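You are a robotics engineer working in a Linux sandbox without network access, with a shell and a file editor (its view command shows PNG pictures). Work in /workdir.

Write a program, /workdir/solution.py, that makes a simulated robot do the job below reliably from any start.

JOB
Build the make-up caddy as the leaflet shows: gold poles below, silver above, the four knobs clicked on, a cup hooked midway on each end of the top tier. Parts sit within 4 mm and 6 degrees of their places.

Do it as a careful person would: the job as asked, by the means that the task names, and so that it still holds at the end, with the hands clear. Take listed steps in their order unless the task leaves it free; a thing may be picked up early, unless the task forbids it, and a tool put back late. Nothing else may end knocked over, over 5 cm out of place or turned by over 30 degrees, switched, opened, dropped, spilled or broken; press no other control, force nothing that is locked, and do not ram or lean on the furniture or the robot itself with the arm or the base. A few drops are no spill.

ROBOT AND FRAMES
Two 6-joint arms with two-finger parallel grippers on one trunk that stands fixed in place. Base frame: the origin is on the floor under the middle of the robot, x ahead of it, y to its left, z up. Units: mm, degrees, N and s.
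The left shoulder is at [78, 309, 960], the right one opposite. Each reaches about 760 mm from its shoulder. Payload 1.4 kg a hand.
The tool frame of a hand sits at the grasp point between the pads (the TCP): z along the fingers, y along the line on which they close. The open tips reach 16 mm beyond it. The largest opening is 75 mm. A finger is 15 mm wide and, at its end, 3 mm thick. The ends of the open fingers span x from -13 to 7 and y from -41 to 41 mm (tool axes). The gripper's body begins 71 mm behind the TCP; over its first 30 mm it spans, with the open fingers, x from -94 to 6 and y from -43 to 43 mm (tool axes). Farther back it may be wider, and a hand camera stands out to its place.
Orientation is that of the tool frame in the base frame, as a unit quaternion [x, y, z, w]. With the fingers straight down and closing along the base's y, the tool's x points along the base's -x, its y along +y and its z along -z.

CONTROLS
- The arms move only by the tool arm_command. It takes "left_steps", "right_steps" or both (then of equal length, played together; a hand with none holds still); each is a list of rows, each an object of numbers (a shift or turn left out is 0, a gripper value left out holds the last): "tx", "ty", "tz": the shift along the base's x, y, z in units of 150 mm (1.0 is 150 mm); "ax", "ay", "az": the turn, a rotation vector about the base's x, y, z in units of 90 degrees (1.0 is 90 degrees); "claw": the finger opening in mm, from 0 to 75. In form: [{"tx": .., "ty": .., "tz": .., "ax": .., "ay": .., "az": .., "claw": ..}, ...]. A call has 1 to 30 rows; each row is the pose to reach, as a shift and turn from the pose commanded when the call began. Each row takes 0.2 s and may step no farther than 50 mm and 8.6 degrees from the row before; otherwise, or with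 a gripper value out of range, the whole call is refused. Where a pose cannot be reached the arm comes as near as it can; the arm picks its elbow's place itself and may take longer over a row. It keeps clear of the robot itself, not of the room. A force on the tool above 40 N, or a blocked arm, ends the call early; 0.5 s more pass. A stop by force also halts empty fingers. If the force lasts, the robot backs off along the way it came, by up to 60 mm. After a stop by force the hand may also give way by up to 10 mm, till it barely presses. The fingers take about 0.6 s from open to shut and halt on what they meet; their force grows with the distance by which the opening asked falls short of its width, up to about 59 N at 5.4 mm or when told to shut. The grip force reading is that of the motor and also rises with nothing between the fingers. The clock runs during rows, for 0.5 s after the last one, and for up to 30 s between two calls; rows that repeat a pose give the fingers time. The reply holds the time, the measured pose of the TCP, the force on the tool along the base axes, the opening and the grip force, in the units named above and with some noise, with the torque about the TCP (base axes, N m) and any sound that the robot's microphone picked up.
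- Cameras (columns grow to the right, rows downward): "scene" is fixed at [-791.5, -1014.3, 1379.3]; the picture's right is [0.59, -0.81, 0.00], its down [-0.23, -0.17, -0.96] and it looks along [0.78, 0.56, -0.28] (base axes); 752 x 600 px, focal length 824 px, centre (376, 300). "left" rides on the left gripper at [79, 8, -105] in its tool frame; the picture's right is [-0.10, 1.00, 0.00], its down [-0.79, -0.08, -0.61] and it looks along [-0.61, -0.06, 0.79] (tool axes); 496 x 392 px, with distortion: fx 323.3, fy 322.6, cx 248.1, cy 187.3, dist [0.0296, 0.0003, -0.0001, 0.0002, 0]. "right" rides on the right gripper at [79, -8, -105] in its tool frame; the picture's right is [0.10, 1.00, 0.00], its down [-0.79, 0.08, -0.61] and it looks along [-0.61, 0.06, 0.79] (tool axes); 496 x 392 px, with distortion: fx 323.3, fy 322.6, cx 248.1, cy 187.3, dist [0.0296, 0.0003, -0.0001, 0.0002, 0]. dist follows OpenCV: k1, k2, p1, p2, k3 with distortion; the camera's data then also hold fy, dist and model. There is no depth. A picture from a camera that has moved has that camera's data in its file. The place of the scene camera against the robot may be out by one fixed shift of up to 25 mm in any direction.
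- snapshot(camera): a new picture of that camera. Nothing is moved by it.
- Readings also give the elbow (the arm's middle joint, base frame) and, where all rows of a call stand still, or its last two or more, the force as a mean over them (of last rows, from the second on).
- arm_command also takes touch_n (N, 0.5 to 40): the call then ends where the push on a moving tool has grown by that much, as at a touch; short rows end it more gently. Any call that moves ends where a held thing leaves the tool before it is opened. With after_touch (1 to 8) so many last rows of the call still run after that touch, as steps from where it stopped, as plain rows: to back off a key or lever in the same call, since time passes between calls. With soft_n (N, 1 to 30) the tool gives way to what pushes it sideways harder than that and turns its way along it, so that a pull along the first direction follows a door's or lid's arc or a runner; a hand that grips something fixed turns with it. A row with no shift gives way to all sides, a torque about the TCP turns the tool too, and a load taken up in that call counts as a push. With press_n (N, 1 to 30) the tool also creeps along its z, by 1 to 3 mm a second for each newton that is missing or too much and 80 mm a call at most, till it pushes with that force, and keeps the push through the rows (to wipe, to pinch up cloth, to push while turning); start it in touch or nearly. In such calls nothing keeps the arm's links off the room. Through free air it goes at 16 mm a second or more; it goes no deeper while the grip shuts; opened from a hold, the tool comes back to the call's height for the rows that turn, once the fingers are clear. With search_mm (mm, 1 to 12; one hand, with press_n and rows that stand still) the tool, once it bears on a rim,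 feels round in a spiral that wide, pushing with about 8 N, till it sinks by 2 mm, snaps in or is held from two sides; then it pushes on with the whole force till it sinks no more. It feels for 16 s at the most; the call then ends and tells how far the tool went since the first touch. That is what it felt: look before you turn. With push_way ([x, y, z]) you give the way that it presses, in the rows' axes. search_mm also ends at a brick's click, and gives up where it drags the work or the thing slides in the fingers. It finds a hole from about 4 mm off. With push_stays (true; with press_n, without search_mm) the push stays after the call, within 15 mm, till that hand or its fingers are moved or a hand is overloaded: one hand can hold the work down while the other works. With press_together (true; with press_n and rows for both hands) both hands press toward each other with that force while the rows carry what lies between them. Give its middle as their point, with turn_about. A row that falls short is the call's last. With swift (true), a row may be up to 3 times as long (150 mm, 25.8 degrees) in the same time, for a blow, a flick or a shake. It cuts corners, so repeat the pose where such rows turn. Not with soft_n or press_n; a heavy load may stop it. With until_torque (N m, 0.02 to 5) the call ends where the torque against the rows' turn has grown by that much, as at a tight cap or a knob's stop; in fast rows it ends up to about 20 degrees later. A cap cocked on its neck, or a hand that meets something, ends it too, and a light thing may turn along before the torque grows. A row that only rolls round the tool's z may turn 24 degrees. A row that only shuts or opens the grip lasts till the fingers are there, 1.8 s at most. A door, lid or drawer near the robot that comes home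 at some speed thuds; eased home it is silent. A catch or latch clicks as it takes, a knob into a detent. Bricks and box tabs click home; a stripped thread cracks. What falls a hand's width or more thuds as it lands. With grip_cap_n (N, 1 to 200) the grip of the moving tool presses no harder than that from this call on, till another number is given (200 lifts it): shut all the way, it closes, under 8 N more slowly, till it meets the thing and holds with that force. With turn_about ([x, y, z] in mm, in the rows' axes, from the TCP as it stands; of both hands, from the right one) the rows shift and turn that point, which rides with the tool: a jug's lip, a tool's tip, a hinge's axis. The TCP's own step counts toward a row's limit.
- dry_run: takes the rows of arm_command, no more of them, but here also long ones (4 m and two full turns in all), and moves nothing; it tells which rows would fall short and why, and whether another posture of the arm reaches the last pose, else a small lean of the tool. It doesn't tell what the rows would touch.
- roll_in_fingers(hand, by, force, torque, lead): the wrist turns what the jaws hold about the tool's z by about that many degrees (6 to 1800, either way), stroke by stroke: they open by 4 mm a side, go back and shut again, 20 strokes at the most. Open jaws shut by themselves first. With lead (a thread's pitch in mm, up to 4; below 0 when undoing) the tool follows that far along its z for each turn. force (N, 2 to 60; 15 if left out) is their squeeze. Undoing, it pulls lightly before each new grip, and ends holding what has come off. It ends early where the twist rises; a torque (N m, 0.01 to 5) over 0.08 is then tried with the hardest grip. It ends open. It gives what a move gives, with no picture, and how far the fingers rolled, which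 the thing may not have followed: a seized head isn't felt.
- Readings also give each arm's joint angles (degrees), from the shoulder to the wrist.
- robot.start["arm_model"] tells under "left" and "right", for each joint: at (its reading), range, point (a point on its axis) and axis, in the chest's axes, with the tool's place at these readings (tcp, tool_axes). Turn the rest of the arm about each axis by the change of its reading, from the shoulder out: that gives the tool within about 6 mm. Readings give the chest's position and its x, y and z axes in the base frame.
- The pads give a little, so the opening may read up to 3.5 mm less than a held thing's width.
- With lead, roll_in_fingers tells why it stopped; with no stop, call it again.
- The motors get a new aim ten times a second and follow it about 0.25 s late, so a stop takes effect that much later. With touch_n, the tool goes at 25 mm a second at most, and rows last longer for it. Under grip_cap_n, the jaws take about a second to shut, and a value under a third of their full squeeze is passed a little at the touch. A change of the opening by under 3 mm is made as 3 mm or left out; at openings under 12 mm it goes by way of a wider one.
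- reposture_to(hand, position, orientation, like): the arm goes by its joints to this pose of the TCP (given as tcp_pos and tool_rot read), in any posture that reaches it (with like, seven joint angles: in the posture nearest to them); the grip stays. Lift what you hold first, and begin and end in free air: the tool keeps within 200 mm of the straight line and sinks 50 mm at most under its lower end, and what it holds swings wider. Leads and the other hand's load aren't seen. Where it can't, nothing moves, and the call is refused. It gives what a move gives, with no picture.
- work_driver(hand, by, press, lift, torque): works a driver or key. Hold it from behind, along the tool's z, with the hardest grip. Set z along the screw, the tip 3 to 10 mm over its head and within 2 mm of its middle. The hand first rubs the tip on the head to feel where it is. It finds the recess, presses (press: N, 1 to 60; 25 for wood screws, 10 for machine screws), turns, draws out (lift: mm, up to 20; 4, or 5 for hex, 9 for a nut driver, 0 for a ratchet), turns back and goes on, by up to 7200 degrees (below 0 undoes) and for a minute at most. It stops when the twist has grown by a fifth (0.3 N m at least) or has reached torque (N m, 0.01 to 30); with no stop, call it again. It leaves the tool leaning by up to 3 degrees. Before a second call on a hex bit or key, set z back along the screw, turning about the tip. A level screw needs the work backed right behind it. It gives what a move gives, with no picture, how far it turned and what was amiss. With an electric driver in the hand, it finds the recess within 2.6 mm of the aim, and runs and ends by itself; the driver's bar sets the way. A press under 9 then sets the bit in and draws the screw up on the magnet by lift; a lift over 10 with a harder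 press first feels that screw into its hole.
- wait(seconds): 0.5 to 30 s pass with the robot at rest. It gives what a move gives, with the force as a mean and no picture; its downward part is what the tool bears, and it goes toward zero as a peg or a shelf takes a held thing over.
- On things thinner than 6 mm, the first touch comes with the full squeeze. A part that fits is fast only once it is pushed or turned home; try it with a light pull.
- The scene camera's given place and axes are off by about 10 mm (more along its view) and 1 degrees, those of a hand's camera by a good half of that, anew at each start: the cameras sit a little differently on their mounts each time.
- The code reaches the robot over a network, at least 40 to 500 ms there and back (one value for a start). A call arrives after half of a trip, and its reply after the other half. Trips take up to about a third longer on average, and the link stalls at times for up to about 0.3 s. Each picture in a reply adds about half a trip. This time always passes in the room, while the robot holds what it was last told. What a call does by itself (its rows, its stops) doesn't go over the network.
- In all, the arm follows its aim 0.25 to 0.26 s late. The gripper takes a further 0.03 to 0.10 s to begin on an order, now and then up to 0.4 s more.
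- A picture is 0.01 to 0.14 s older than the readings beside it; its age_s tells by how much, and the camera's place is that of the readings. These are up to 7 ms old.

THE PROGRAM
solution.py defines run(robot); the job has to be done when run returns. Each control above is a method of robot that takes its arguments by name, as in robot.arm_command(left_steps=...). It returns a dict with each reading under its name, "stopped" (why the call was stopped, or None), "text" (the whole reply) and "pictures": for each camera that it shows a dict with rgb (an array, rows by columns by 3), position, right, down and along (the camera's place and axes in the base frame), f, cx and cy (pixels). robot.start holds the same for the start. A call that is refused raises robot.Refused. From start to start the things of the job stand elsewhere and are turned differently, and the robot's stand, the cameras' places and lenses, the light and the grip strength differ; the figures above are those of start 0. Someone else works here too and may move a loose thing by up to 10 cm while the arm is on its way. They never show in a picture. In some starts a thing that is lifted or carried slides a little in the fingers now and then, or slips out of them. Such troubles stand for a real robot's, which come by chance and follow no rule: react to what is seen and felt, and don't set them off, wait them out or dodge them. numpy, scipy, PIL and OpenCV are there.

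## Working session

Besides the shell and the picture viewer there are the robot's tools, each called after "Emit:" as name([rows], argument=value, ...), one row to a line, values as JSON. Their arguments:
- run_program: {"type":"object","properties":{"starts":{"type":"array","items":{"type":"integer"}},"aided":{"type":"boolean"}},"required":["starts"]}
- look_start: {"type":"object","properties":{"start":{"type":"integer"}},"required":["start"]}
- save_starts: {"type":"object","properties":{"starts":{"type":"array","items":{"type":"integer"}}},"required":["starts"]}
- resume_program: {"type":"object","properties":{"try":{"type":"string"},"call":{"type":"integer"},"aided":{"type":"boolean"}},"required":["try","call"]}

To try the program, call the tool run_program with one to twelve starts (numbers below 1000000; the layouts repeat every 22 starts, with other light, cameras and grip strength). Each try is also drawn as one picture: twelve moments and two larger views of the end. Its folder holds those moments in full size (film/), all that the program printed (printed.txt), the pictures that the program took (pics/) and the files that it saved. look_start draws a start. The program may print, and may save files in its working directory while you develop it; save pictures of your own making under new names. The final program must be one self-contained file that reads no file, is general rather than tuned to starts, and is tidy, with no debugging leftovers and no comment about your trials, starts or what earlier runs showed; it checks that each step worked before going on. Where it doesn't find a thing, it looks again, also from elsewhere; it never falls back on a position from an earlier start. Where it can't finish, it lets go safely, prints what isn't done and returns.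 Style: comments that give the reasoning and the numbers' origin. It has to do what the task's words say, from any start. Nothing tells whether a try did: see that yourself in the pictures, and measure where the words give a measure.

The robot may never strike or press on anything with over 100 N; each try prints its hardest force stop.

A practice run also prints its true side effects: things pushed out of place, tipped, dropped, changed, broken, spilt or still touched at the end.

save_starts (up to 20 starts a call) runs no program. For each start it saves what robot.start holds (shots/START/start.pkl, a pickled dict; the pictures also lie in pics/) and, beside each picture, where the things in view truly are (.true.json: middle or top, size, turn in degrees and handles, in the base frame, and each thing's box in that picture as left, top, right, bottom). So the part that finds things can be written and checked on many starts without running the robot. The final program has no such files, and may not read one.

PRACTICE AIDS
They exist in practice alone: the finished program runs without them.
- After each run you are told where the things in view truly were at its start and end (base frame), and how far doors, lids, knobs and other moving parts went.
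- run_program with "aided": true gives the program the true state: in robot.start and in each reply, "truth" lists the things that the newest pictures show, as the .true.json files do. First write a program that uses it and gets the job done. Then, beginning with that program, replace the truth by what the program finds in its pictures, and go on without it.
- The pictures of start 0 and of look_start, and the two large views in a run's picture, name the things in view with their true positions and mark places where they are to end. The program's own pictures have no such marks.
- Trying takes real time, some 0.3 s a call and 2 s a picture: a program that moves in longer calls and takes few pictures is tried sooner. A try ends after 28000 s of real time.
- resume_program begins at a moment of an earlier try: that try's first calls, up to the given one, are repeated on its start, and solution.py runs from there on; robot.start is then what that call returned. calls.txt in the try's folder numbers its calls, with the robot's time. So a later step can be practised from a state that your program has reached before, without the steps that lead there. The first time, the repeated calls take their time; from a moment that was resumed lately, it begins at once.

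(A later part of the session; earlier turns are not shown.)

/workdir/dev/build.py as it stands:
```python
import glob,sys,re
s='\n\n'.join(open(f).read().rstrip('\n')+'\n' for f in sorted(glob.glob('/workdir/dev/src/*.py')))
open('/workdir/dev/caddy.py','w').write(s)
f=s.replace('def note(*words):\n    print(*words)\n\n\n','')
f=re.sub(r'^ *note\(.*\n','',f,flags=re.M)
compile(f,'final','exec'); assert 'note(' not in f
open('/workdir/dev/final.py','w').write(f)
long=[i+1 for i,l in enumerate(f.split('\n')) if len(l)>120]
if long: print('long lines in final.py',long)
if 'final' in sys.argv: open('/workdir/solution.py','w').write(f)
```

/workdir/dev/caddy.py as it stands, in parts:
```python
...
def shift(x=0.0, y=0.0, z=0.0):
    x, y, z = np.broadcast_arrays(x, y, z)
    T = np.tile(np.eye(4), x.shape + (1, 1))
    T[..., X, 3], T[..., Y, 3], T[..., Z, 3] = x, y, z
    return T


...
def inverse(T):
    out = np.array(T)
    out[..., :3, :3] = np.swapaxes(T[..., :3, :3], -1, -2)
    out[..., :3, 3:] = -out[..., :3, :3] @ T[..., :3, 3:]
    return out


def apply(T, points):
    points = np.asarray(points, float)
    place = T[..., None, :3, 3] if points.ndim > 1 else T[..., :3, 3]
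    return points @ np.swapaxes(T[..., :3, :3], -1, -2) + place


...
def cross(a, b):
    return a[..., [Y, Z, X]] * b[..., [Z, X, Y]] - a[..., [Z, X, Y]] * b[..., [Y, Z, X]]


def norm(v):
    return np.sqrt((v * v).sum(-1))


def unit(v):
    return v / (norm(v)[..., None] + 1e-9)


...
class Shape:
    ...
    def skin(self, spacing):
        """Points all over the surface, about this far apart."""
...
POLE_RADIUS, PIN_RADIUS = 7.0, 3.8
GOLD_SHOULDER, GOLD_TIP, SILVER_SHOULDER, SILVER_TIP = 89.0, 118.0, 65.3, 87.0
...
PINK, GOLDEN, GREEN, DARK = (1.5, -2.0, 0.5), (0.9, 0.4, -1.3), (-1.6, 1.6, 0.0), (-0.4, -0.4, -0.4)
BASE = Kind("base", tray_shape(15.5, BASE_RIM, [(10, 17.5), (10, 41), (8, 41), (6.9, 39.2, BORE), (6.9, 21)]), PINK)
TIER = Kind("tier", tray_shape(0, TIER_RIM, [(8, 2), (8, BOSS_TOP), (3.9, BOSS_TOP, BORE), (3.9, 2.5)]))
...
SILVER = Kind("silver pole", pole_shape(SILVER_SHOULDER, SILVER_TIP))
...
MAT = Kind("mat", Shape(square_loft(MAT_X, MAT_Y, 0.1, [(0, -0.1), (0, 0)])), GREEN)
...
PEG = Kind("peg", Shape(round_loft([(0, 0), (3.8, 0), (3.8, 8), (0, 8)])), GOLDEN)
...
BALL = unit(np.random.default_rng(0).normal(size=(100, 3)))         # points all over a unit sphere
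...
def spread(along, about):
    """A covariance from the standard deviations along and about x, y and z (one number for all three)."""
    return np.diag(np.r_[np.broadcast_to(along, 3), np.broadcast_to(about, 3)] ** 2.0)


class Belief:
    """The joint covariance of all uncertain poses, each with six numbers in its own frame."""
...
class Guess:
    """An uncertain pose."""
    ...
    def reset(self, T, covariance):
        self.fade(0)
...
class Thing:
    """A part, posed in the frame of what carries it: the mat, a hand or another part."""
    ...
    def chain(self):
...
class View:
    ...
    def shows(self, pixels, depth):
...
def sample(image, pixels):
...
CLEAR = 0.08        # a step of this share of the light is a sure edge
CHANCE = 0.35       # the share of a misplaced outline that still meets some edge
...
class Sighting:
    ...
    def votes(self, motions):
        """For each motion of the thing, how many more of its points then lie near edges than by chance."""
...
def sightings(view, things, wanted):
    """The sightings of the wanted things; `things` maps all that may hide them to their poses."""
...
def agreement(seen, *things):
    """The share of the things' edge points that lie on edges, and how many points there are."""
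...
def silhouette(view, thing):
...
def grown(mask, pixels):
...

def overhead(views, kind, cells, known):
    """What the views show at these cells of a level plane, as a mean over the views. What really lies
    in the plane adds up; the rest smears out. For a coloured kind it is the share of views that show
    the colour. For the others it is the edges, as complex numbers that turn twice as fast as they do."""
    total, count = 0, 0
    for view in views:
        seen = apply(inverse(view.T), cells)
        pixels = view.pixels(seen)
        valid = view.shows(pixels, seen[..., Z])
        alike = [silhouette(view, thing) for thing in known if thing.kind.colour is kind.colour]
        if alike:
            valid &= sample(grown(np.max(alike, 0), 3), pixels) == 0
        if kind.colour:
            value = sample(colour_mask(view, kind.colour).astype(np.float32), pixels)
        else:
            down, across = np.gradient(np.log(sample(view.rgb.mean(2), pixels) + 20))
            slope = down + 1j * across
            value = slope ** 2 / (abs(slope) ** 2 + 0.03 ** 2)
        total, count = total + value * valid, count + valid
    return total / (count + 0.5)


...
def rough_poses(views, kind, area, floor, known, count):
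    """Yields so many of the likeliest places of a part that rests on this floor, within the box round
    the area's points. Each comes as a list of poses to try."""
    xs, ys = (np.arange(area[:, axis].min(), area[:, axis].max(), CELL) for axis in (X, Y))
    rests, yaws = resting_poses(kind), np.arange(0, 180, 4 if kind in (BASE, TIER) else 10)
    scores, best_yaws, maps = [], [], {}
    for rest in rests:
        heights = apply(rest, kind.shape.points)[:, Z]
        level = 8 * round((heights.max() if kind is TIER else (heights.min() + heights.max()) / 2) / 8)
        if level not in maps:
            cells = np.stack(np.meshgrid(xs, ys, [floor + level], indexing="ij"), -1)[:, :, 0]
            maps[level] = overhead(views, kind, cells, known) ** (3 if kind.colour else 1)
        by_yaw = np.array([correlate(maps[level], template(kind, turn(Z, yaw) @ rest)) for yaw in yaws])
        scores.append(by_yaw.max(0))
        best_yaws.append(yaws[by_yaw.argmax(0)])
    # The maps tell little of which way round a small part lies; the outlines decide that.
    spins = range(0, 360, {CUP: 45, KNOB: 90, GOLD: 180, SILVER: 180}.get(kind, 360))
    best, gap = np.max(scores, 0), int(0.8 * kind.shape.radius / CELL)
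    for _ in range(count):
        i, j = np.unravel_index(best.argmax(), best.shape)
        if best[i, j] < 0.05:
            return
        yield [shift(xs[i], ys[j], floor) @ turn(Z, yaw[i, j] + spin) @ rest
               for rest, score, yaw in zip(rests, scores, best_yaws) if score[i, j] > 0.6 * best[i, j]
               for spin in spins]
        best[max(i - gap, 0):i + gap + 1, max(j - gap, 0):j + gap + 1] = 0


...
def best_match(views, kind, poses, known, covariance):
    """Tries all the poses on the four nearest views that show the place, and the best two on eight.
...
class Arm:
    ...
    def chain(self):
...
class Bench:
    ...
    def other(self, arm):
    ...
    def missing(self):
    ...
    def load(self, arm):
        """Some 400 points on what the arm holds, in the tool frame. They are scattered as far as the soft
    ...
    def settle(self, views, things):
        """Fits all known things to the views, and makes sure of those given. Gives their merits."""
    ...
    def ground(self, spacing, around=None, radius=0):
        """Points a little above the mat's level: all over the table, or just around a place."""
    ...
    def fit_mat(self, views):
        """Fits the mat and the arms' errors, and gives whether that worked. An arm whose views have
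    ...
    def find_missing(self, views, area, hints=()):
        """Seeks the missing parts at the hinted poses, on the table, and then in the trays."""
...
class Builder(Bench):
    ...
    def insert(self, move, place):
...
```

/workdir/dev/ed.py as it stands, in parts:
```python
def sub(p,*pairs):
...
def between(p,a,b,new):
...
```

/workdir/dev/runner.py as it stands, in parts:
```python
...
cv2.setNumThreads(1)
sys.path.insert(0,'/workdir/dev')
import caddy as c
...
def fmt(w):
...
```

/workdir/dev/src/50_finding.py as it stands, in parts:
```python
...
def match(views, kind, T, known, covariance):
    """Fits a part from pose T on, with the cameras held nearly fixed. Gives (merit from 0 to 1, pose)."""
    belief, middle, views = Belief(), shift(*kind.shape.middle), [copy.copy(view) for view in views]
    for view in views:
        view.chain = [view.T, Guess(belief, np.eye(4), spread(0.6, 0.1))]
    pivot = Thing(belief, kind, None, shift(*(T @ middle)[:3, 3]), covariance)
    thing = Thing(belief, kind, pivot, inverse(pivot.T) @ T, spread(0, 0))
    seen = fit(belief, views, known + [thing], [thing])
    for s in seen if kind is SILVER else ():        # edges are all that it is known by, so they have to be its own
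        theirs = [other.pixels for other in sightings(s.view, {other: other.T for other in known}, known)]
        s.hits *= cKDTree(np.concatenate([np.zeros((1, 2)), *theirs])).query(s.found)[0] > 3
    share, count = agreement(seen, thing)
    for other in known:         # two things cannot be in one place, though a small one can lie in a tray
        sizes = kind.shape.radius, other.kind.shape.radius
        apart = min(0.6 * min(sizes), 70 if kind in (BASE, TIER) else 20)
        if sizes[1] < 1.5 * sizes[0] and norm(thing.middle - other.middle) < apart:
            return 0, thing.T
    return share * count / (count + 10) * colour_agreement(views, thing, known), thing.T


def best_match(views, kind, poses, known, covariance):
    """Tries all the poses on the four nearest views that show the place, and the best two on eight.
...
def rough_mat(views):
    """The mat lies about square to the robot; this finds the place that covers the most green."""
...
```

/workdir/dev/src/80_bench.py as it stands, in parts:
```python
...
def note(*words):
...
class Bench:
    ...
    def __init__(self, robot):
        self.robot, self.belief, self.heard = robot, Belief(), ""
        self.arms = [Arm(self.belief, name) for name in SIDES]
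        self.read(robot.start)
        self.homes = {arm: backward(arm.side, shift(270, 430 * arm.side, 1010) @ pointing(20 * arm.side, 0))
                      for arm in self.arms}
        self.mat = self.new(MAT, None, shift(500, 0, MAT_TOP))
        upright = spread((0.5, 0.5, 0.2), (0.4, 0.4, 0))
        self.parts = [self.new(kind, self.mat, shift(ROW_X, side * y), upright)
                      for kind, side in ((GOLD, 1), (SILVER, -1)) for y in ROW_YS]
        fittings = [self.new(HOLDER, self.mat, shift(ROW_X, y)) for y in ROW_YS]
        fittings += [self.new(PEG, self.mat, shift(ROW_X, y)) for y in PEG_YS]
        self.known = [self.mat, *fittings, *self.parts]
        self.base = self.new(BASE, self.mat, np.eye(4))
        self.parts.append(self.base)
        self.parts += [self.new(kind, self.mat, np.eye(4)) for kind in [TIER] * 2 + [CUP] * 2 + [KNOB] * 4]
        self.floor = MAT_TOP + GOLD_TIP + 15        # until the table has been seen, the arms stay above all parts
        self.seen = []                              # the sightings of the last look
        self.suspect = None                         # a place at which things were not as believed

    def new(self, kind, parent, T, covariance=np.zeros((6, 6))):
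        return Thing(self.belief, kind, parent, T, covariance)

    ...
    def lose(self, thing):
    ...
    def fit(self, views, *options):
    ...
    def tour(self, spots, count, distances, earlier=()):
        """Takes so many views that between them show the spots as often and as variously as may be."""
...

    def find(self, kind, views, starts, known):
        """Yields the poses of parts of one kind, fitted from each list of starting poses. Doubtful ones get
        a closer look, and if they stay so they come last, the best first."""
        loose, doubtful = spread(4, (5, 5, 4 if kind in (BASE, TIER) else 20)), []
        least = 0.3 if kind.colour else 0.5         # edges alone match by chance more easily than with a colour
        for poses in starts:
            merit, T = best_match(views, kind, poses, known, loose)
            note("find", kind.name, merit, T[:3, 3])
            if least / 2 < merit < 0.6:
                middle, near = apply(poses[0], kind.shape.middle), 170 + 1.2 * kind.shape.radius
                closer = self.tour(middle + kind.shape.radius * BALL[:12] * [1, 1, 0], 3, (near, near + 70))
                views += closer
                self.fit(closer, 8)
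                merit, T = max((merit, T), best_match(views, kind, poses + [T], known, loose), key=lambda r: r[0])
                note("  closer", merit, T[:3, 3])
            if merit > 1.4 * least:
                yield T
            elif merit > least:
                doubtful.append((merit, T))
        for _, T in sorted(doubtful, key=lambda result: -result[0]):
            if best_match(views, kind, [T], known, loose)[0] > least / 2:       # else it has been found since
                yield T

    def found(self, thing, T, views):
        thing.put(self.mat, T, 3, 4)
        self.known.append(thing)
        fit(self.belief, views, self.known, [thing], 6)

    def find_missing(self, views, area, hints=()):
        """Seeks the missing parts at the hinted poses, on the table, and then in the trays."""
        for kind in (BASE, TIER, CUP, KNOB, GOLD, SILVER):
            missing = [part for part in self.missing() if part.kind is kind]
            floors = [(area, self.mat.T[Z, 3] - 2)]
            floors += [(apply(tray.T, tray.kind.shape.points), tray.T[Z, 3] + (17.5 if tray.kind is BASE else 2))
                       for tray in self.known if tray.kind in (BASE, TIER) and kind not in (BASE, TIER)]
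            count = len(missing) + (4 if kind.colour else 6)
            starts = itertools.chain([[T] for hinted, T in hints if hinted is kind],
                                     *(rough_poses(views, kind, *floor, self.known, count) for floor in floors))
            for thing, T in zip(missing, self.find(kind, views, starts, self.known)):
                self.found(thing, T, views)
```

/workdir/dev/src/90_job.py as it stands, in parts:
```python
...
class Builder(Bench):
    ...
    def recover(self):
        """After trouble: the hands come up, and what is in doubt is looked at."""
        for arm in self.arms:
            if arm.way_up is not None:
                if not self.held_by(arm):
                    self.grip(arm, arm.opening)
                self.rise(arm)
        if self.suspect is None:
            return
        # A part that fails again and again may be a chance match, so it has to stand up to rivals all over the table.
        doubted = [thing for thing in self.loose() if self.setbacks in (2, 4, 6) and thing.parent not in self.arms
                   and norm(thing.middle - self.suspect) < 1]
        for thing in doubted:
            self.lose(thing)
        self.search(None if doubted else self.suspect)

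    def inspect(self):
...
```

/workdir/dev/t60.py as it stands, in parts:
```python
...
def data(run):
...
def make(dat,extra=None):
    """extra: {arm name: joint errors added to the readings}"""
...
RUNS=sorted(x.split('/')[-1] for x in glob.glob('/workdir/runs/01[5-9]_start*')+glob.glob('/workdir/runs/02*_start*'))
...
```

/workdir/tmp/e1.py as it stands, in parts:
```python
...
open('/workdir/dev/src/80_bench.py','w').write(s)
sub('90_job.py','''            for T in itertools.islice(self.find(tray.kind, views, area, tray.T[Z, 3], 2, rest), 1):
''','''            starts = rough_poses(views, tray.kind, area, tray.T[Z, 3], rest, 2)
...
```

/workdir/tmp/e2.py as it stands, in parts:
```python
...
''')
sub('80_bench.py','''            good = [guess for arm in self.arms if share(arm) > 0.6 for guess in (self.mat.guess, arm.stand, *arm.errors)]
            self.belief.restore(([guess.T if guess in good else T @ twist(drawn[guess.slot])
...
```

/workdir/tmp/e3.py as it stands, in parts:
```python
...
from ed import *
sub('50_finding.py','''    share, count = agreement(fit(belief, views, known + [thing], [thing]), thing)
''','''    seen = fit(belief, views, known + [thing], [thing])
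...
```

```bash
cd /workdir; cat > tmp/e4.py <<'E'
import sys; sys.path.insert(0,'/workdir/dev')
from ed import *
sub('50_finding.py','''def overhead(views, kind, cells, known):
''','''def explained(view, kind, known):
    """Where the picture shows known things that could pass for this kind. A silver pole mirrors them all."""
    alike = [thing for thing in known if thing.kind.colour is kind.colour or kind is SILVER and thing.kind is not MAT]
    return grown(np.max([np.zeros_like(view.free_depth, np.uint8), *(silhouette(view, t) for t in alike)], 0), 3)


def standing_poles(views, cells, known):
    """A silver pole that stands leaves hardly a trace in any one level. So this gives for each cell of
    the floor how many more edges than by chance lie along the sides that a pole would show there."""
    total, count = 0, 0
    for view in views:
        to_camera, mask = inverse(view.T), explained(view, SILVER, known)
        across = unit(cross(view.T[:3, 3] - cells, np.eye(3)[Z]))
        for z, side in itertools.product(range(10, int(SILVER_TIP), 15), (1, -1)):
            radius = POLE_RADIUS if z < SILVER_SHOULDER else PIN_RADIUS
            seen = [apply(to_camera, cells + side * (radius + k) * across + [0, 0, z]) for k in (-1.5, 1.5)]
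            pixels = [view.pixels(points) for points in seen]
            inside, outside = (sample(view.soft, p) for p in pixels)
            strength = norm(inside - outside) / math.sqrt(3) / ((inside + outside).mean(-1) / 2 + 25)
            valid = view.shows(pixels[0], seen[0][..., Z]) & (sample(mask, pixels[0]) == 0)
            total, count = total + (np.minimum(strength / CLEAR, 1) - CHANCE) * valid, count + valid
    return total / (count + 20)


def overhead(views, kind, cells, known):
''','''        valid = view.shows(pixels, seen[..., Z])
        alike = [silhouette(view, thing) for thing in known if thing.kind.colour is kind.colour]
        if alike:
            valid &= sample(grown(np.max(alike, 0), 3), pixels) == 0
''','''        valid = view.shows(pixels, seen[..., Z]) & (sample(explained(view, kind, known), pixels) == 0)
''','''    scores, best_yaws, maps = [], [], {}
''','''    cells = np.stack(np.meshgrid(xs, ys, [floor], indexing="ij"), -1)[:, :, 0]
    scores, best_yaws, maps = [], [], {}
''','''            cells = np.stack(np.meshgrid(xs, ys, [floor + level], indexing="ij"), -1)[:, :, 0]
            maps[level] = overhead(views, kind, cells, known) ** (3 if kind.colour else 1)
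''','''            maps[level] = overhead(views, kind, cells + [0, 0, level], known) ** (3 if kind.colour else 1)
''','''    # The maps tell little of which way''','''    if kind is SILVER:
        scores[0] = standing_poles(views, cells + [0, 0, 2], known)
    # The maps tell little of which way''')
E
python3 tmp/e4.py; python3 dev/build.py
cat > dev/t66.py <<'E'
from runner import *
from caddy import *
c.note=lambda *w:None
loose=c.spread(4,(5,5,20))
for f in ('018_start28/lk/0672','015_start4/lk/0487'):
    b,views,things=load('/workdir/runs/%s.pkl'%f)
    around=b.suspect
    b.settle(views,things)
    for area in (b.ground(20,around,170),b.ground(20)):
        t=time.process_time(); print(f)
        for poses in c.rough_poses(views,c.SILVER,area,b.mat.T[2,3]-2,b.known,8):
            m,T=c.best_match(views,c.SILVER,poses,b.known,loose); print('  ',fmt(c.apply(poses[0],c.SILVER.shape.middle)),len(poses),'%.2f'%m,fmt(c.apply(T,c.SILVER.shape.middle)),fmt(T[2,2]))
        print(time.process_time()-t)
E
python3 dev/t66.py
```

```text
018_start28/lk/0672
   [382.6 -241.7 795.2] 2 0.74 [382.9 -243.0 798.1] 1.00
   [430.6 -105.7 758.7] 2 0.45 [435.7 -90.0 762.8] -0.00
   [380.6 -51.7 758.7] 2 0.60 [383.6 -53.8 757.1] 0.06
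   [296.6 -51.7 758.7] 2 0.24 [297.7 -50.8 749.1] -0.01
   [280.6 -173.7 758.7] 2 0.14 [284.9 -174.0 753.5] -0.05
   [296.6 -95.7 758.7] 2 0.29 [287.4 -95.6 750.7] -0.03
   [280.6 -209.7 758.7] 2 0.17 [283.9 -213.8 754.7] -0.03
   [258.6 -37.7 758.7] 2 0.34 [255.5 -41.2 762.1] 0.06
6.826058188999999
018_start28/lk/0672
   [246.5 178.9 758.7] 2 0.46 [246.5 178.4 757.7] 0.06
   [246.5 140.9 758.7] 2 0.56 [246.3 141.1 759.4] 0.10
   [246.5 102.9 758.7] 2 0.53 [246.1 107.8 761.7] 0.04
   [246.5 216.9 758.7] 2 0.37 [245.4 216.6 758.6] 0.00
   [670.5 -197.1 758.7] 2 0.46 [674.9 -200.8 763.5] -0.06
   [240.5 -31.1 758.7] 2 0.50 [244.4 -33.6 764.4] -0.09
   [244.5 252.9 758.7] 2 0.33 [246.2 252.7 758.4] 0.04
   [690.5 -249.1 758.7] 2 0.63 [690.2 -251.6 759.8] -0.02
5.945914969
015_start4/lk/0487
   [444.5 -448.3 756.1] 2 0.67 [442.0 -454.2 754.4] -0.12
   [378.5 -290.3 756.1] 2 0.26 [381.2 -297.5 753.1] -0.04
   [530.5 -338.3 756.1] 2 0.21 [548.9 -333.9 757.5] -0.01
   [564.5 -438.3 756.1] 2 0.18 [567.8 -427.3 746.6] -0.07
   [528.5 -300.3 756.1] 2 0.37 [546.3 -302.1 757.6] -0.05
   [498.5 -442.3 756.1] 2 0.23 [497.2 -438.8 760.9] -0.04
   [382.5 -410.3 756.1] 2 0.39 [387.5 -405.6 757.8] 0.01
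   [380.5 -338.3 792.5] 2 0.25 [379.3 -342.6 793.3] 1.00
6.018476665999998
015_start4/lk/0487
   [443.6 -448.3 756.1] 2 0.67 [442.1 -454.1 754.4] -0.11
   [815.6 -488.3 792.5] 4 0.67 [819.3 -488.3 795.0] 1.00
   [373.6 -234.3 756.1] 2 0.39 [379.7 -234.3 753.4] -0.07
   [823.6 -216.3 756.1] 2 0.52 [824.8 -217.6 757.1] -0.06
   [375.6 -270.3 756.1] 2 0.32 [380.8 -278.6 754.1] -0.02
   [629.6 -434.3 756.1] 2 0.12 [630.1 -423.2 743.8] 0.02
   [727.6 -434.3 756.1] 2 0.40 [731.2 -432.7 751.4] 0.07
   [779.6 -470.3 792.5] 2 0.62 [778.5 -470.6 793.5] 1.00
7.230602651000002
```

```bash
cd /workdir; cat > tmp/e5.py <<'E'
import sys; sys.path.insert(0,'/workdir/dev')
from ed import *
between('80_bench.py','    def find(self, kind','    def found(self','''    def find(self, kind, views, starts, known):
        """Yields the poses of parts of one kind, fitted from each list of starting poses. The plain ones come
        first. Then the best of the doubtful ones get a closer look, and those that stay so come last."""
        def matched(poses):
            merit, T = best_match(views, kind, poses, known, spread(4, (5, 5, 4 if kind in (BASE, TIER) else 20)))
            note("find", kind.name, merit, apply(T, kind.shape.middle), T[Z, Z])
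            return merit * 0.85 ** sum(norm(apply(T, kind.shape.middle) - place) < 25 for place in self.letdowns), T

        least, doubtful, last = 0.3 if kind.colour else 0.5, [], []     # edges alone match by chance more easily
        for poses in starts:
            merit, T = matched(poses)
            if merit > least + 0.3:
                yield T
            elif merit > least / 2:
                doubtful.append((merit, T, poses))
        for _, T, poses in sorted(doubtful, key=lambda result: -result[0])[:6]:
            if (earlier := matched([T]))[0] > least / 2:        # else it has been found since
                middle, near = apply(T, kind.shape.middle), 170 + 1.2 * kind.shape.radius
                closer = self.tour(middle + kind.shape.radius * BALL[:12] * [1, 1, 0], 3, (near, near + 70))
                views += closer
                self.fit(closer, 8)
                note("  closer")
                merit, T = max([matched(poses + [T])] + [earlier] * bool(kind.colour), key=lambda result: result[0])
                if merit > least + 0.15:
                    yield T
                else:
                    last.append((merit, T))
        for merit, T in sorted(last, key=lambda result: -result[0]):
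            if merit > least and matched([T])[0] > least / 2:
                yield T

''')
between('80_bench.py','            floors = [(area',None,'''            count = len(missing) + (4 if kind.colour else 8)
            starts = [[[T] for hinted, T in hints if hinted is kind],
                      rough_poses(views, kind, area, self.mat.T[Z, 3] - 2, self.known, count)]
            for tray in self.known if kind not in (BASE, TIER) else ():
                points, others = apply(tray.T, tray.kind.shape.points), [t for t in self.known if t is not tray]
                if tray.kind in (BASE, TIER) and (kind.colour, tray.kind) != (PINK, BASE):
                    floor = tray.T[Z, 3] + (17.5 if tray.kind is BASE else 2)
                    starts.append(rough_poses(views, kind, points, floor, others, count))
            for thing, T in zip(missing, self.find(kind, views, itertools.chain(*starts), self.known)):
                self.found(thing, T, views)
''')
sub('80_bench.py','''as believed

''','''as believed
        self.letdowns = []                          # places at which a part was made out but could not be had

''')
sub('90_job.py','''        for thing in doubted:
            self.lose(thing)
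''','''        for thing in doubted:
            self.letdowns.append(thing.middle)
            self.lose(thing)
''')
E
python3 tmp/e5.py; python3 dev/build.py; sed -i 's/^b.tour=/b.letdowns=[]; b.tour=/' dev/t65.py; python3 dev/t65.py 018_start28 672 | tail -n +16; python3 dev/t65.py 015_start4 487 | tail -n +14;  python3 dev/t65.py 018_start24 670 | tail -n +3
```

```text
find cup 0.80 [413.2 -301.9 776.8] 1.00
find silver pole 0.31 [403.8 -175.3 942.6] 1.00
find silver pole 0.19 [327.6 -335.0 799.8] 1.00
find silver pole 0.72 [382.9 -243.0 798.1] 1.00
find silver pole 0.49 [434.9 -89.3 763.7] -0.09
find silver pole 0.63 [383.5 -53.6 757.2] 0.05
find silver pole 0.28 [288.5 -53.3 751.6] -0.00
find silver pole 0.14 [284.9 -178.2 753.8] 0.03
find silver pole 0.24 [288.0 -92.1 750.6] -0.04
find silver pole 0.15 [283.9 -213.7 754.7] -0.02
find silver pole 0.39 [255.5 -41.1 761.9] 0.08
find silver pole 0.21 [281.5 -280.8 754.7] -0.01
find silver pole 0.56 [474.2 -9.5 777.4] 0.13
find silver pole 0.66 [430.0 -90.5 780.5] -0.00
find silver pole 0.33 [379.7 -27.1 785.0] -0.13
find silver pole 0.42 [485.2 25.7 784.4] -0.12
find silver pole 0.42 [389.1 -0.6 776.4] 0.08
find silver pole 0.27 [489.2 -49.7 780.3] -0.02
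find silver pole 0.52 [386.9 39.5 772.6] 0.01
find silver pole 0.15 [377.2 -63.3 775.5] 0.04
find silver pole 0.39 [468.9 -89.5 781.7] 0.04
find silver pole 0.44 [469.5 22.0 869.2] -0.06
find silver pole 0.26 [467.3 -27.7 872.2] 0.03
find silver pole 0.28 [423.1 -70.5 904.7] 1.00
find silver pole 0.00 [404.5 69.7 872.3] 0.02
find silver pole 0 [465.7 -95.9 909.7] 1.00
find silver pole 0.32 [494.0 60.8 876.3] 0.05
find silver pole 0.33 [383.6 -21.9 872.7] 0.03
find silver pole 0.39 [381.8 -53.5 875.4] 0.01
find silver pole 0.25 [441.6 70.3 867.9] 0.04
find silver pole 0.23 [659.4 146.4 767.3] -0.05
find silver pole 0.24 [690.7 167.3 766.0] 0.00
find silver pole 0.13 [624.4 151.1 765.6] 0.00
find silver pole 0.00 [632.2 192.5 755.8] 0.00
find silver pole 0.07 [730.3 177.1 763.5] 0.01
find silver pole 0.00 [585.5 234.1 763.1] 0.00
find silver pole 0.00 [587.8 165.4 761.5] -0.02
find silver pole 0.05 [738.7 211.6 759.1] -0.01
find silver pole 0.00 [667.8 201.0 756.8] 0.02
find silver pole 0.74 [382.9 -243.0 798.1] 1.00
  closer
find silver pole 0.74 [382.9 -243.0 798.1] 1.00
[('silver pole', True, '[383.0 -243.0 797.9]'), ('cup', True, '[413.2 -301.9 776.8]')]
  review cup 0.77 None
  review knob 0.76 None
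find cup 0.61 [393.0 -360.4 773.2] 1.00
find silver pole 0.22 [443.2 -404.1 855.7] 1.00
find silver pole 0.29 [445.8 -406.2 793.4] 0.99
find silver pole 0.65 [442.1 -454.1 754.0] -0.11
find silver pole 0.27 [381.3 -297.5 752.6] -0.04
find silver pole 0.17 [567.4 -427.5 746.7] -0.08
find silver pole 0.34 [549.4 -342.0 756.5] -0.00
find silver pole 0.36 [387.0 -403.9 757.8] 0.04
find silver pole 0.23 [489.8 -435.1 747.9] 0.02
find silver pole 0.33 [546.7 -302.4 756.9] 0.01
find silver pole 0.31 [380.9 -341.3 791.7] 1.00
find silver pole 0.57 [443.6 -475.5 747.1] -0.23
find silver pole 0.00 [483.8 -70.3 776.1] 0.00
find silver pole 0.00 [441.8 -100.3 776.1] 0.00
find silver pole 0.23 [492.3 -107.1 806.8] 1.00
find silver pole 0.18 [552.7 -374.9 756.1] 0.01
find silver pole 0.18 [550.6 -331.1 757.5] 0.01
find silver pole 0.19 [548.5 -295.5 757.3] -0.00
find silver pole 0.60 [625.4 -415.9 761.3] 0.00
find silver pole 0.21 [548.8 -255.5 756.8] -0.03
find silver pole 0.40 [558.2 -407.0 797.7] 0.99
find silver pole 0.60 [666.7 -349.7 761.8] -0.01
find silver pole 0.36 [669.6 -402.5 797.6] 1.00
find silver pole 0.54 [670.4 -293.3 797.3] 0.99
find silver pole 0.70 [442.2 -458.0 752.6] -0.15
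  closer
find silver pole 0.70 [442.2 -457.9 752.6] -0.15
[('silver pole', True, '[442.4 -458.3 752.8]'), ('cup', True, '[393.0 -360.4 773.4]')]
  review knob 0.65 None
find tier 0.26 [599.6 -275.9 963.0] 0.93
find tier 0.25 [543.3 -329.0 773.1] 1.00
find tier 0.93 [611.1 -375.0 764.3] 1.00
[('tier', True, '[610.9 -375.1 764.4]')]
```

```bash
cd /workdir; cat > tmp/e6.py <<'E'
import sys; sys.path.insert(0,'/workdir/dev')
from ed import *
sub('50_finding.py','''            return 0, thing.T
    return share''','''            return 0, thing.T
        if kind is SILVER and other.kind in (BASE, TIER):       # the two edges of a wall look like a pole in it
            axis = apply(inverse(other.T) @ thing.T, np.outer((20, 40, 60), np.eye(3)[Z]))
            share *= 1 if norm(other.kind.skin[:, None] - axis).min() > 4.5 else 0.6
    return share''')
E
python3 tmp/e6.py; python3 dev/build.py; python3 dev/t65.py 018_start28 672 | tail -n +16 | awk '$4>0.4'; python3 dev/t65.py 015_start4 487 | tail -n +14 | awk '$4>0.4'
cat > dev/t67.py <<'E'
"""survey finding offline, all stored runs"""
from t60 import *
for run in RUNS[int(sys.argv[1])::2]:
    dat=data(run)
    if not dat: continue
    b,views=make(dat); rec=[]; b.tour=lambda *a,**k:[]
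    c.note=lambda *w: rec.append(w)
    b.mat.guess.reset(c.rough_mat(views[:4]),c.spread((25,25,1),(0.05,0.05,3)))
    b.fit_mat(views); t=time.process_time()
    gone=[p for p in b.parts if p.kind is c.SILVER][1]; T0=gone.T; b.lose(gone)
    b.find_missing(views,b.ground(20))
    print(run,'missing',[p.kind.name for p in b.missing()],'silver',fmt(gone.T[:3,3]-T0[:3,3]),'closer',sum(w[0]=='  closer' for w in rec),'n',len(rec),' '.join('%s%.2f'%(w[1][0],w[2]) for w in rec if w[0]=='find' and w[2]>0.3),'%.0f s'%(time.process_time()-t),flush=True)
E
(python3 dev/t67.py 0 > tmp/t67_0.txt 2>&1 &); timeout 500 python3 dev/t67.py 1 > tmp/t67_1.txt 2>&1; cat tmp/t67_0.txt tmp/t67_1.txt
```

```text
find cup 0.80 [413.2 -301.9 776.8] 1.00
find silver pole 0.72 [382.9 -243.0 798.1] 1.00
find silver pole 0.47 [434.8 -91.4 763.8] 0.03
find silver pole 0.63 [383.5 -53.6 757.2] 0.05
find silver pole 0.66 [430.0 -90.5 780.5] -0.00
find silver pole 0.74 [382.9 -243.0 798.1] 1.00
find silver pole 0.74 [382.9 -243.0 798.1] 1.00
  review cup 0.77 None
  review knob 0.76 None
find cup 0.61 [393.0 -360.4 773.2] 1.00
find silver pole 0.65 [442.1 -454.1 754.0] -0.11
find silver pole 0.57 [443.6 -475.5 747.1] -0.23
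find silver pole 0.54 [670.4 -293.3 797.3] 0.99
find silver pole 0.70 [442.2 -458.0 752.6] -0.15
find silver pole 0.70 [442.2 -457.9 752.6] -0.15
016_start15 missing [] silver [149.5 314.5 5.5] closer 3 n 63 b0.84 t0.79 t0.74 t0.40 t0.41 t0.39 t0.79 t0.79 t0.75 t0.75 c0.71 c0.69 k0.72 k0.62 k0.73 k0.65 s0.67 s0.65 s0.65 s0.31 s0.64 s0.38 s0.39 s0.34 s0.51 s0.34 s0.36 s0.30 s0.49 s0.34 s0.34 s0.32 s0.34 s0.31 s0.61 s0.67 71 s
016_start25 missing [] silver [406.6 15.9 4.1] closer 1 n 50 b0.87 t0.90 t0.84 c0.71 c0.70 k0.71 k0.66 k0.71 k0.68 s0.56 s0.62 s0.53 s0.46 s0.47 s0.43 s0.37 s0.58 s0.68 s0.36 s0.55 s0.33 s0.36 s0.43 s0.38 s0.39 s0.31 s0.78 s0.68 64 s
016_start29 missing [] silver [391.6 -122.1 -1.9] closer 7 n 76 b0.90 t0.73 t0.84 t0.38 t0.61 t0.83 t0.83 c0.72 c0.78 k0.65 k0.64 k0.69 k0.78 s0.59 s0.56 s0.48 s0.46 s0.54 s0.43 s0.64 s0.32 s0.30 s0.31 s0.35 s0.32 s0.31 s0.44 s0.36 s0.44 s0.33 s0.62 s0.62 s0.55 s0.59 s0.55 s0.55 s0.53 s0.54 s0.48 s0.48 s0.42 s0.46 s0.67 70 s
016_start34 missing [] silver [117.9 192.1 21.7] closer 2 n 56 b0.85 t0.91 t0.86 c0.78 c0.70 k0.69 k0.68 k0.69 k0.59 k0.60 k0.60 k0.60 s0.56 s0.70 s0.58 s0.63 s0.76 s0.72 s0.60 s0.76 s0.39 s0.36 s0.40 s0.72 s0.34 s0.37 s0.34 s0.40 s0.33 s0.35 s0.31 s0.32 s0.42 s0.76 70 s
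017_start38 missing [] silver [414.6 -62.8 -1.9] closer 2 n 56 b0.85 t0.89 t0.89 c0.73 c0.76 k0.62 k0.70 k0.58 k0.77 k0.58 k0.58 s0.76 s0.76 s0.66 s0.44 s0.70 s0.71 s0.30 s0.30 s0.33 s0.36 s0.43 s0.37 s0.30 s0.32 s0.34 s0.39 s0.33 s0.74 s0.76 68 s
018_start22 missing [] silver [396.3 177.7 4.1] closer 1 n 53 b0.88 t0.90 t0.88 c0.73 c0.78 k0.74 k0.69 k0.75 k0.66 s0.72 s0.72 s0.65 s0.60 s0.66 s0.66 s0.37 s0.38 s0.37 s0.30 s0.38 s0.36 s0.43 s0.66 s0.38 s0.32 s0.70 s0.72 65 s
016_start23 missing [] silver [395.4 -56.6 0.2] closer 2 n 57 b0.87 t0.92 t0.92 c0.79 c0.76 k0.59 k0.66 k0.71 k0.54 k0.60 k0.55 k0.52 k0.55 s0.39 s0.65 s0.69 s0.53 s0.61 s0.49 s0.50 s0.34 s0.35 s0.33 s0.37 s0.39 s0.33 s0.38 s0.35 s0.61 s0.69 69 s
016_start26 missing [] silver [324.5 15.3 4.9] closer 1 n 49 b0.90 t0.82 t0.92 c0.74 c0.80 k0.69 k0.67 k0.60 k0.70 s0.41 s0.35 s0.53 s0.69 s0.54 s0.32 s0.76 s0.61 s0.69 s0.39 s0.43 s0.41 s0.42 s0.34 s0.36 s0.40 s0.38 s0.73 s0.76 62 s
016_start32 missing [] silver [224.2 423.3 6.3] closer 1 n 49 b0.84 t0.86 t0.89 c0.81 c0.74 k0.64 k0.65 k0.67 k0.60 s0.56 s0.52 s0.39 s0.46 s0.39 s0.49 s0.52 s0.58 s0.44 s0.33 s0.41 s0.32 s0.37 s0.34 s0.69 s0.35 s0.41 s0.37 s0.35 s0.69 s0.69 64 s
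016_start5 missing [] silver [166.6 404.9 10.2] closer 2 n 63 b0.83 t0.91 t0.77 t0.84 t0.84 c0.72 c0.76 k0.64 k0.62 k0.65 k0.64 s0.49 s0.48 s0.47 s0.59 s0.55 s0.45 s0.63 s0.41 s0.32 s0.32 s0.35 s0.33 s0.31 s0.35 s0.76 s0.34 s0.74 s0.76 74 s
017_start48 missing [] silver [325.7 15.2 5.9] closer 1 n 53 b0.89 t0.93 t0.93 c0.73 c0.77 k0.66 k0.65 k0.37 k0.66 k0.72 s0.36 s0.41 s0.46 s0.40 s0.71 s0.48 s0.36 s0.60 s0.40 s0.35 s0.39 s0.42 s0.42 s0.38 s0.32 s0.35 s0.35 s0.69 s0.71 67 s
018_start24 missing [] silver [132.9 339.4 3.9] closer 2 n 56 b0.89 t0.89 t0.90 c0.71 c0.71 k0.70 k0.69 k0.56 k0.66 k0.41 k0.55 k0.55 s0.58 s0.65 s0.58 s0.59 s0.71 s0.56 s0.65 s0.60 s0.33 s0.32 s0.38 s0.33 s0.34 s0.70 s0.71 61 s
018_start30 missing [] silver [-0.1 -0.2 0.1] closer 1 n 49 b0.89 t0.85 t0.83 c0.78 c0.78 k0.76 k0.72 k0.70 k0.67 s0.60 s0.60 s0.58 s0.53 s0.32 s0.70 s0.31 s0.36 s0.67 s0.56 s0.38 s0.33 s0.70 s0.70 63 s
```

```bash
cd /workdir; cat > dev/t68.py <<'E'
"""features of silver pole candidates"""
from t60 import *
from caddy import *
loose=c.spread(4,(5,5,20))
def feats(views,T,known):
    def distance(view):
        seen = apply(inverse(view.T) @ T, SILVER.shape.middle)
        return norm(seen) + 1000 * (not view.shows(view.pixels(seen), seen[Z]))
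    views=[copy.copy(v) for v in sorted(views,key=distance)[:8]]
    belief=Belief()
    for view in views: view.chain = [view.T, Guess(belief, np.eye(4), spread(0.6, 0.1))]
    middle=shift(*SILVER.shape.middle)
    pivot = Thing(belief, SILVER, None, shift(*(T @ middle)[:3, 3]), loose)
    thing = Thing(belief, SILVER, pivot, inverse(pivot.T) @ T, spread(0, 0))
    seen = fit(belief, views, known + [thing], [thing])
    if not seen: return None
    share,count=agreement(seen,thing)
    v=sum(s.votes(shift(*np.outer(thing.T[:3,Z],(0,-70,70,-40,40,-20,20)))) for s in seen)/count
    z=np.concatenate([s.points[:,2] for s in seen]); h=np.concatenate([s.hits for s in seen])
    pin=h[z>64].mean() if (z>64).any() else 0; foot=h[z<1].mean() if (z<1).any() else 0
    for s in seen:
        theirs = [other.pixels for other in sightings(s.view, {other: other.T for other in known}, known)]
        s.hits *= cKDTree(np.concatenate([np.zeros((1, 2)), *theirs])).query(s.found)[0] > 3
    return dict(share=share,count=count,own=agreement(seen,thing)[0],v=v,pin=pin,foot=foot,n=len(seen),T=thing.T)
def cands(b,views,area,truths,tag):
    out=[]
    starts=[rough_poses(views,SILVER,area,b.mat.T[2,3]-2,b.known,12+len(truths))]
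    for tray in b.known:
        if tray.kind in (BASE,TIER): starts.append(rough_poses(views,SILVER,apply(tray.T,tray.kind.shape.points),tray.T[2,3]+(17.5 if tray.kind is BASE else 2),[t for t in b.known if t is not tray],5))
    for j,st in enumerate(starts):
        for rank,poses in enumerate(st):
            m,T=best_match(views,SILVER,poses,b.known,loose); f=feats(views,T,b.known)
            if f: f.update(tag=tag,j=j,rank=rank,m=m,true=min(norm(apply(f['T'],SILVER.shape.middle)-t) for t in truths)<6); out.append(f)
    return out
out=[]
if sys.argv[1]=='0':
  for f,t in (('018_start28/lk/0672',[382.9,-243,798]),('015_start4/lk/0487',[442.2,-457,753])):
    b,views,things=load('/workdir/runs/%s.pkl'%f); around=b.suspect; b.settle(views,things)
    out+=cands(b,views,b.ground(20,around,170),[np.array(t)],f)
for run in RUNS[int(sys.argv[1])::3]:
    dat=data(run)
    if not dat: continue
    b,views=make(dat); b.tour=lambda *a,**k:[]
    b.mat.guess.reset(c.rough_mat(views[:4]),c.spread((25,25,1),(0.05,0.05,3)))
    b.fit_mat(views); b.find_missing(views,b.ground(20))
    gone=[p for p in b.parts if p.kind is c.SILVER][::2]; T0=[g.middle for g in gone]
    for g in gone: b.lose(g)
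    b.known=[t for t in b.known if not(t.kind is PEG and min(norm((t.middle-x)[:2]) for x in T0)<5)]
    out+=cands(b,views,b.ground(20),T0,run)
    pickle.dump(out,open('/workdir/tmp/t68_%s.pkl'%sys.argv[1],'wb'))
E
(timeout 560 python3 dev/t68.py 0 > tmp/t68_0.txt 2>&1 &); timeout 560 python3 dev/t68.py 1 > tmp/t68_1.txt 2>&1; cat tmp/t68_0.txt tmp/t68_1.txt
cat > dev/t69.py <<'E'
from runner import *
o=sum((pickle.load(open('/workdir/tmp/t68_%d.pkl'%k,'rb')) for k in (0,1)),[])
def line(f): return ' '.join(map(fmt,[f['tag'][:11],f['j'],f['rank'],'m',f['m'],'sh',f['share'],'own',f['own'],f['count'],'n',f['n'],'v',list(f['v']),'pin',f['pin'],'foot',f['foot'],c.apply(f['T'],c.SILVER.shape.middle),f['T'][2,2]]))
for f in o:
    if f['true']: print(line(f))
print()
for f in sorted([f for f in o if not f['true']],key=lambda f:-f['share'])[:40]: print(line(f))
E
python3 dev/t69.py
```

```text
018_start28 0 0 m 0.74 sh 0.80 own 0.75 342 n 5 v (0.53 0.18 0.08 0.17 0.18 0.29 0.27) pin 0.89 foot 0.59 [382.9 -243.0 798.1] 1.00
015_start4/ 0 0 m 0.67 sh 0.76 own 0.71 320 n 6 v (0.57 0.36 -0.04 0.38 0.13 0.46 0.38) pin 0.73 foot 0.62 [442.1 -457.9 753.1] -0.16
016_start23 0 0 m 0.76 sh 0.89 own 0.80 271 n 6 v (0.58 0.32 0.09 0.38 0.19 0.45 0.34) pin 0.93 foot 0.74 [330.8 -370.8 798.0] 1.00
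016_start23 0 1 m 0.76 sh 0.92 own 0.79 268 n 6 v (0.58 0.21 0.14 0.32 0.23 0.45 0.36) pin 0.90 foot 0.93 [334.7 -266.9 798.0] 1.00
016_start29 0 2 m 0.78 sh 0.86 own 0.79 352 n 8 v (0.56 0.19 0.02 0.30 0.15 0.42 0.32) pin 0.87 foot 0.75 [277.5 -333.7 799.1] 1.00
016_start29 0 4 m 0.71 sh 0.90 own 0.73 305 n 7 v (0.61 0.36 0.15 0.40 0.23 0.49 0.37) pin 0.96 foot 0.85 [279.3 -437.7 799.1] 1.00
016_start5 0 5 m 0.76 sh 0.85 own 0.78 376 n 7 v (0.57 0.24 0.09 0.30 0.16 0.40 0.30) pin 0.90 foot 0.91 [416.2 -273.4 797.9] 1.00
016_start5 0 8 m 0.77 sh 0.83 own 0.78 312 n 6 v (0.59 0.29 0.17 0.34 0.27 0.39 0.38) pin 0.87 foot 0.74 [418.4 -169.4 798.0] 1.00
016_start25 0 0 m 0.68 sh 0.89 own 0.68 301 n 6 v (0.61 0.31 0.10 0.39 0.23 0.46 0.43) pin 0.88 foot 0.87 [409.8 -240.2 797.8] 1.00
016_start25 0 7 m 0.80 sh 0.90 own 0.82 359 n 7 v (0.56 0.33 0.19 0.37 0.33 0.43 0.43) pin 0.92 foot 0.98 [403.8 -136.3 798.1] 1.00
016_start32 0 2 m 0.75 sh 0.93 own 0.77 329 n 8 v (0.61 0.39 0.18 0.46 0.28 0.51 0.43) pin 0.93 foot 0.98 [350.8 -297.8 798.6] 1.00
016_start32 0 3 m 0.76 sh 0.93 own 0.79 305 n 7 v (0.62 0.45 0.14 0.45 0.32 0.49 0.41) pin 0.97 foot 0.83 [347.2 -401.7 798.5] 1.00
017_start38 0 2 m 0.73 sh 0.88 own 0.74 271 n 6 v (0.58 0.30 0.23 0.33 0.32 0.41 0.38) pin 0.92 foot 0.82 [328.5 -395.4 798.0] 1.00
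017_start38 0 3 m 0.80 sh 0.93 own 0.83 302 n 8 v (0.61 0.24 0.10 0.34 0.24 0.44 0.38) pin 0.90 foot 0.95 [332.3 -291.3 797.8] 1.00
018_start24 0 2 m 0.78 sh 0.87 own 0.80 355 n 7 v (0.56 0.20 0.14 0.29 0.27 0.41 0.35) pin 0.93 foot 0.73 [302.1 -193.3 797.7] 1.00
018_start24 0 7 m 0.65 sh 0.89 own 0.68 171 n 5 v (0.61 0.34 0.11 0.40 0.24 0.46 0.41) pin 0.92 foot 0.84 [300.2 -297.4 797.7] 1.00

016_start25 3 0 m 0.31 sh 0.94 own 0.62 90 n 5 v (0.61 0.34 0.19 0.51 0.40 0.54 0.52) pin 0.74 foot 1.00 [578.5 220.0 766.0] -0.00
016_start5 1 3 m 0.41 sh 0.93 own 0.78 138 n 6 v (0.64 0.23 0.12 0.42 0.46 0.53 0.60) pin 0.80 foot 0.50 [630.1 -92.6 778.3] 0.04
016_start23 1 2 m 0.35 sh 0.92 own 0.62 158 n 6 v (0.65 0.22 0.33 0.41 0.52 0.54 0.64) pin 0.69 foot 0.75 [513.4 -179.0 777.7] 0.00
016_start5 1 2 m 0.14 sh 0.90 own 0.24 140 n 6 v (0.54 0.41 0.33 0.44 0.53 0.48 0.54) pin 0.84 foot 0.70 [576.6 -21.0 777.6] -0.05
017_start38 2 2 m 0.26 sh 0.89 own 0.50 135 n 6 v (0.55 0.53 0.09 0.53 0.31 0.54 0.43) pin 0.80 foot 0.84 [508.2 -475.1 764.6] -0.01
016_start23 2 3 m 0.35 sh 0.89 own 0.62 191 n 5 v (0.56 0.23 0.05 0.47 0.28 0.54 0.46) pin 0.80 foot 0.88 [511.2 -446.1 764.1] -0.02
017_start38 1 4 m 0.28 sh 0.89 own 0.48 231 n 8 v (0.58 0.26 0.24 0.44 0.50 0.51 0.58) pin 0.72 foot 0.87 [454.6 -227.5 778.0] 0.01
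017_start38 2 3 m 0.23 sh 0.88 own 0.40 157 n 8 v (0.53 0.44 0.28 0.46 0.37 0.48 0.51) pin 0.80 foot 0.68 [488.9 -357.9 764.0] -0.02
016_start25 0 6 m 0.39 sh 0.88 own 0.46 81 n 4 v (0.61 0.26 0.32 0.53 0.49 0.60 0.57) pin 0.75 foot 0.86 [469.3 11.5 762.9] 0.04
017_start38 0 7 m 0.82 sh 0.88 own 0.88 80 n 3 v (0.57 0.01 0.16 0.26 0.25 0.45 0.42) pin 0.84 foot 1.00 [734.7 -550.3 756.9] -0.04
017_start38 2 0 m 0.25 sh 0.87 own 0.45 174 n 8 v (0.51 0.39 0.42 0.51 0.45 0.52 0.48) pin 0.67 foot 0.69 [495.6 -400.3 764.6] 0.00
018_start24 1 3 m 0.32 sh 0.87 own 0.56 154 n 8 v (0.60 0.53 0.18 0.57 0.46 0.56 0.59) pin 0.58 foot 0.71 [565.4 -33.5 771.1] -0.05
016_start5 3 0 m 0.75 sh 0.87 own 0.86 93 n 3 v (0.60 0.22 0.21 0.44 0.38 0.58 0.55) pin 0.77 foot 0.80 [622.6 160.8 762.1] 0.01
018_start24 2 0 m 0.10 sh 0.86 own 0.19 143 n 7 v (0.54 0.24 0.55 0.44 0.56 0.52 0.53) pin 0.82 foot 0.71 [488.6 -296.6 763.3] -0.02
016_start29 1 4 m 0.23 sh 0.86 own 0.86 70 n 4 v (0.60 0.22 0.24 0.36 0.57 0.50 0.62) pin 0.62 foot 0 [412.8 -210.5 775.9] -0.01
016_start32 0 5 m 0.47 sh 0.86 own 0.44 121 n 6 v (0.62 0.54 0.29 0.58 0.55 0.61 0.58) pin 0.64 foot 0.89 [442.3 -65.4 761.0] 0.00
016_start29 2 3 m 0.29 sh 0.85 own 0.51 144 n 7 v (0.57 0.51 0.12 0.55 0.30 0.54 0.51) pin 0.67 foot 0.63 [622.2 84.0 757.8] -0.06
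018_start24 3 3 m 0.19 sh 0.85 own 0.36 184 n 7 v (0.55 0.14 0.51 0.33 0.52 0.45 0.53) pin 0.59 foot 0.71 [454.9 308.7 763.9] -0.01
016_start29 2 2 m 0.31 sh 0.85 own 0.51 165 n 8 v (0.56 0.46 0.36 0.51 0.53 0.55 0.53) pin 0.56 foot 1.00 [579.7 71.1 760.6] -0.06
018_start24 3 1 m 0.19 sh 0.85 own 0.34 185 n 8 v (0.54 0.53 0.34 0.51 0.53 0.52 0.53) pin 0.57 foot 0.74 [453.5 224.2 764.5] -0.01
018_start24 1 1 m 0.24 sh 0.84 own 0.47 121 n 7 v (0.58 0.22 0.35 0.37 0.52 0.50 0.58) pin 0.73 foot 0.89 [422.3 8.1 778.3] 0.01
016_start5 0 7 m 0.61 sh 0.84 own 0.63 140 n 7 v (0.61 0.47 0.51 0.62 0.52 0.62 0.57) pin 0.58 foot 0.92 [589.8 15.7 762.8] 0.05
016_start25 3 3 m 0.23 sh 0.84 own 0.37 123 n 7 v (0.59 0.29 0.13 0.50 0.36 0.56 0.50) pin 0.41 foot 0.44 [570.0 257.8 765.8] 0.01
018_start24 3 2 m 0.20 sh 0.84 own 0.35 193 n 8 v (0.53 0.48 0.51 0.53 0.51 0.55 0.53) pin 0.64 foot 0.72 [454.2 261.9 764.2] -0.01
016_start32 0 7 m 0.42 sh 0.84 own 0.42 135 n 7 v (0.62 0.42 0.48 0.58 0.50 0.61 0.56) pin 0.60 foot 0.67 [422.7 -124.1 757.5] 0.03
016_start25 0 10 m 0.76 sh 0.84 own 0.84 164 n 6 v (0.49 0.30 0.12 0.38 0.31 0.44 0.39) pin 0.73 foot 0.77 [815.9 -123.6 761.5] 0.02
017_start38 0 5 m 0.75 sh 0.83 own 0.83 83 n 3 v (0.50 0.17 0.34 0.39 0.43 0.43 0.52) pin 0.75 foot 0.78 [732.2 -507.0 759.3] 0.00
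016_start5 2 0 m 0.22 sh 0.83 own 0.39 210 n 7 v (0.55 0.30 0.31 0.39 0.50 0.47 0.53) pin 0.65 foot 0.38 [559.6 -329.4 762.5] 0.02
016_start5 2 1 m 0.23 sh 0.83 own 0.42 191 n 6 v (0.59 0.49 0.24 0.56 0.38 0.57 0.49) pin 0.70 foot 0.59 [569.9 -366.8 762.8] -0.02
016_start29 3 2 m 0.23 sh 0.83 own 0.43 172 n 6 v (0.58 0.47 0.16 0.50 0.47 0.53 0.59) pin 0.65 foot 0.67 [430.4 -460.9 765.0] 0.01
015_start4/ 3 3 m 0.34 sh 0.83 own 0.58 169 n 6 v (0.57 0.45 0.22 0.45 0.39 0.51 0.54) pin 0.64 foot 0.55 [624.3 -416.1 761.1] -0.00
016_start25 3 1 m 0.37 sh 0.82 own 0.62 190 n 7 v (0.59 0.41 0.24 0.49 0.46 0.52 0.54) pin 0.62 foot 0.49 [650.8 198.7 763.9] 0.07
016_start29 0 12 m 0.26 sh 0.82 own 0.35 43 n 2 v (0.61 0.12 0.18 0.40 0.51 0.62 0.56) pin 0.29 foot 1.00 [412.6 -193.5 764.0] 0.05
016_start25 0 5 m 0.46 sh 0.82 own 0.50 72 n 4 v (0.60 0.63 0.30 0.61 0.44 0.61 0.52) pin 0.46 foot 0.84 [460.3 55.2 760.4] -0.00
016_start25 1 2 m 0.13 sh 0.82 own 0.31 163 n 8 v (0.55 0.16 0.48 0.33 0.52 0.46 0.54) pin 0.60 foot 0.80 [468.9 -17.4 777.9] -0.03
016_start25 1 0 m 0.19 sh 0.81 own 0.35 202 n 8 v (0.54 0.31 0.50 0.48 0.52 0.53 0.53) pin 0.61 foot 0.67 [462.1 10.2 777.4] -0.00
017_start38 2 1 m 0.28 sh 0.81 own 0.48 164 n 7 v (0.50 0.48 0.27 0.49 0.44 0.50 0.49) pin 0.60 foot 0.66 [502.7 -442.4 764.5] 0.00
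016_start32 1 3 m 0.58 sh 0.81 own 0.61 180 n 6 v (0.59 0.34 0.21 0.51 0.39 0.57 0.56) pin 0.71 foot 1.00 [450.2 -214.8 778.7] 0.03
016_start23 2 1 m 0.17 sh 0.81 own 0.28 220 n 6 v (0.61 0.51 0.11 0.56 0.37 0.56 0.53) pin 0.77 foot 0.66 [472.9 -405.8 764.0] -0.02
016_start29 3 4 m 0.46 sh 0.81 own 0.79 123 n 6 v (0.55 0.19 0.02 0.31 0.23 0.47 0.42) pin 0.55 foot 0.67 [504.7 -599.3 767.0] -0.03
```

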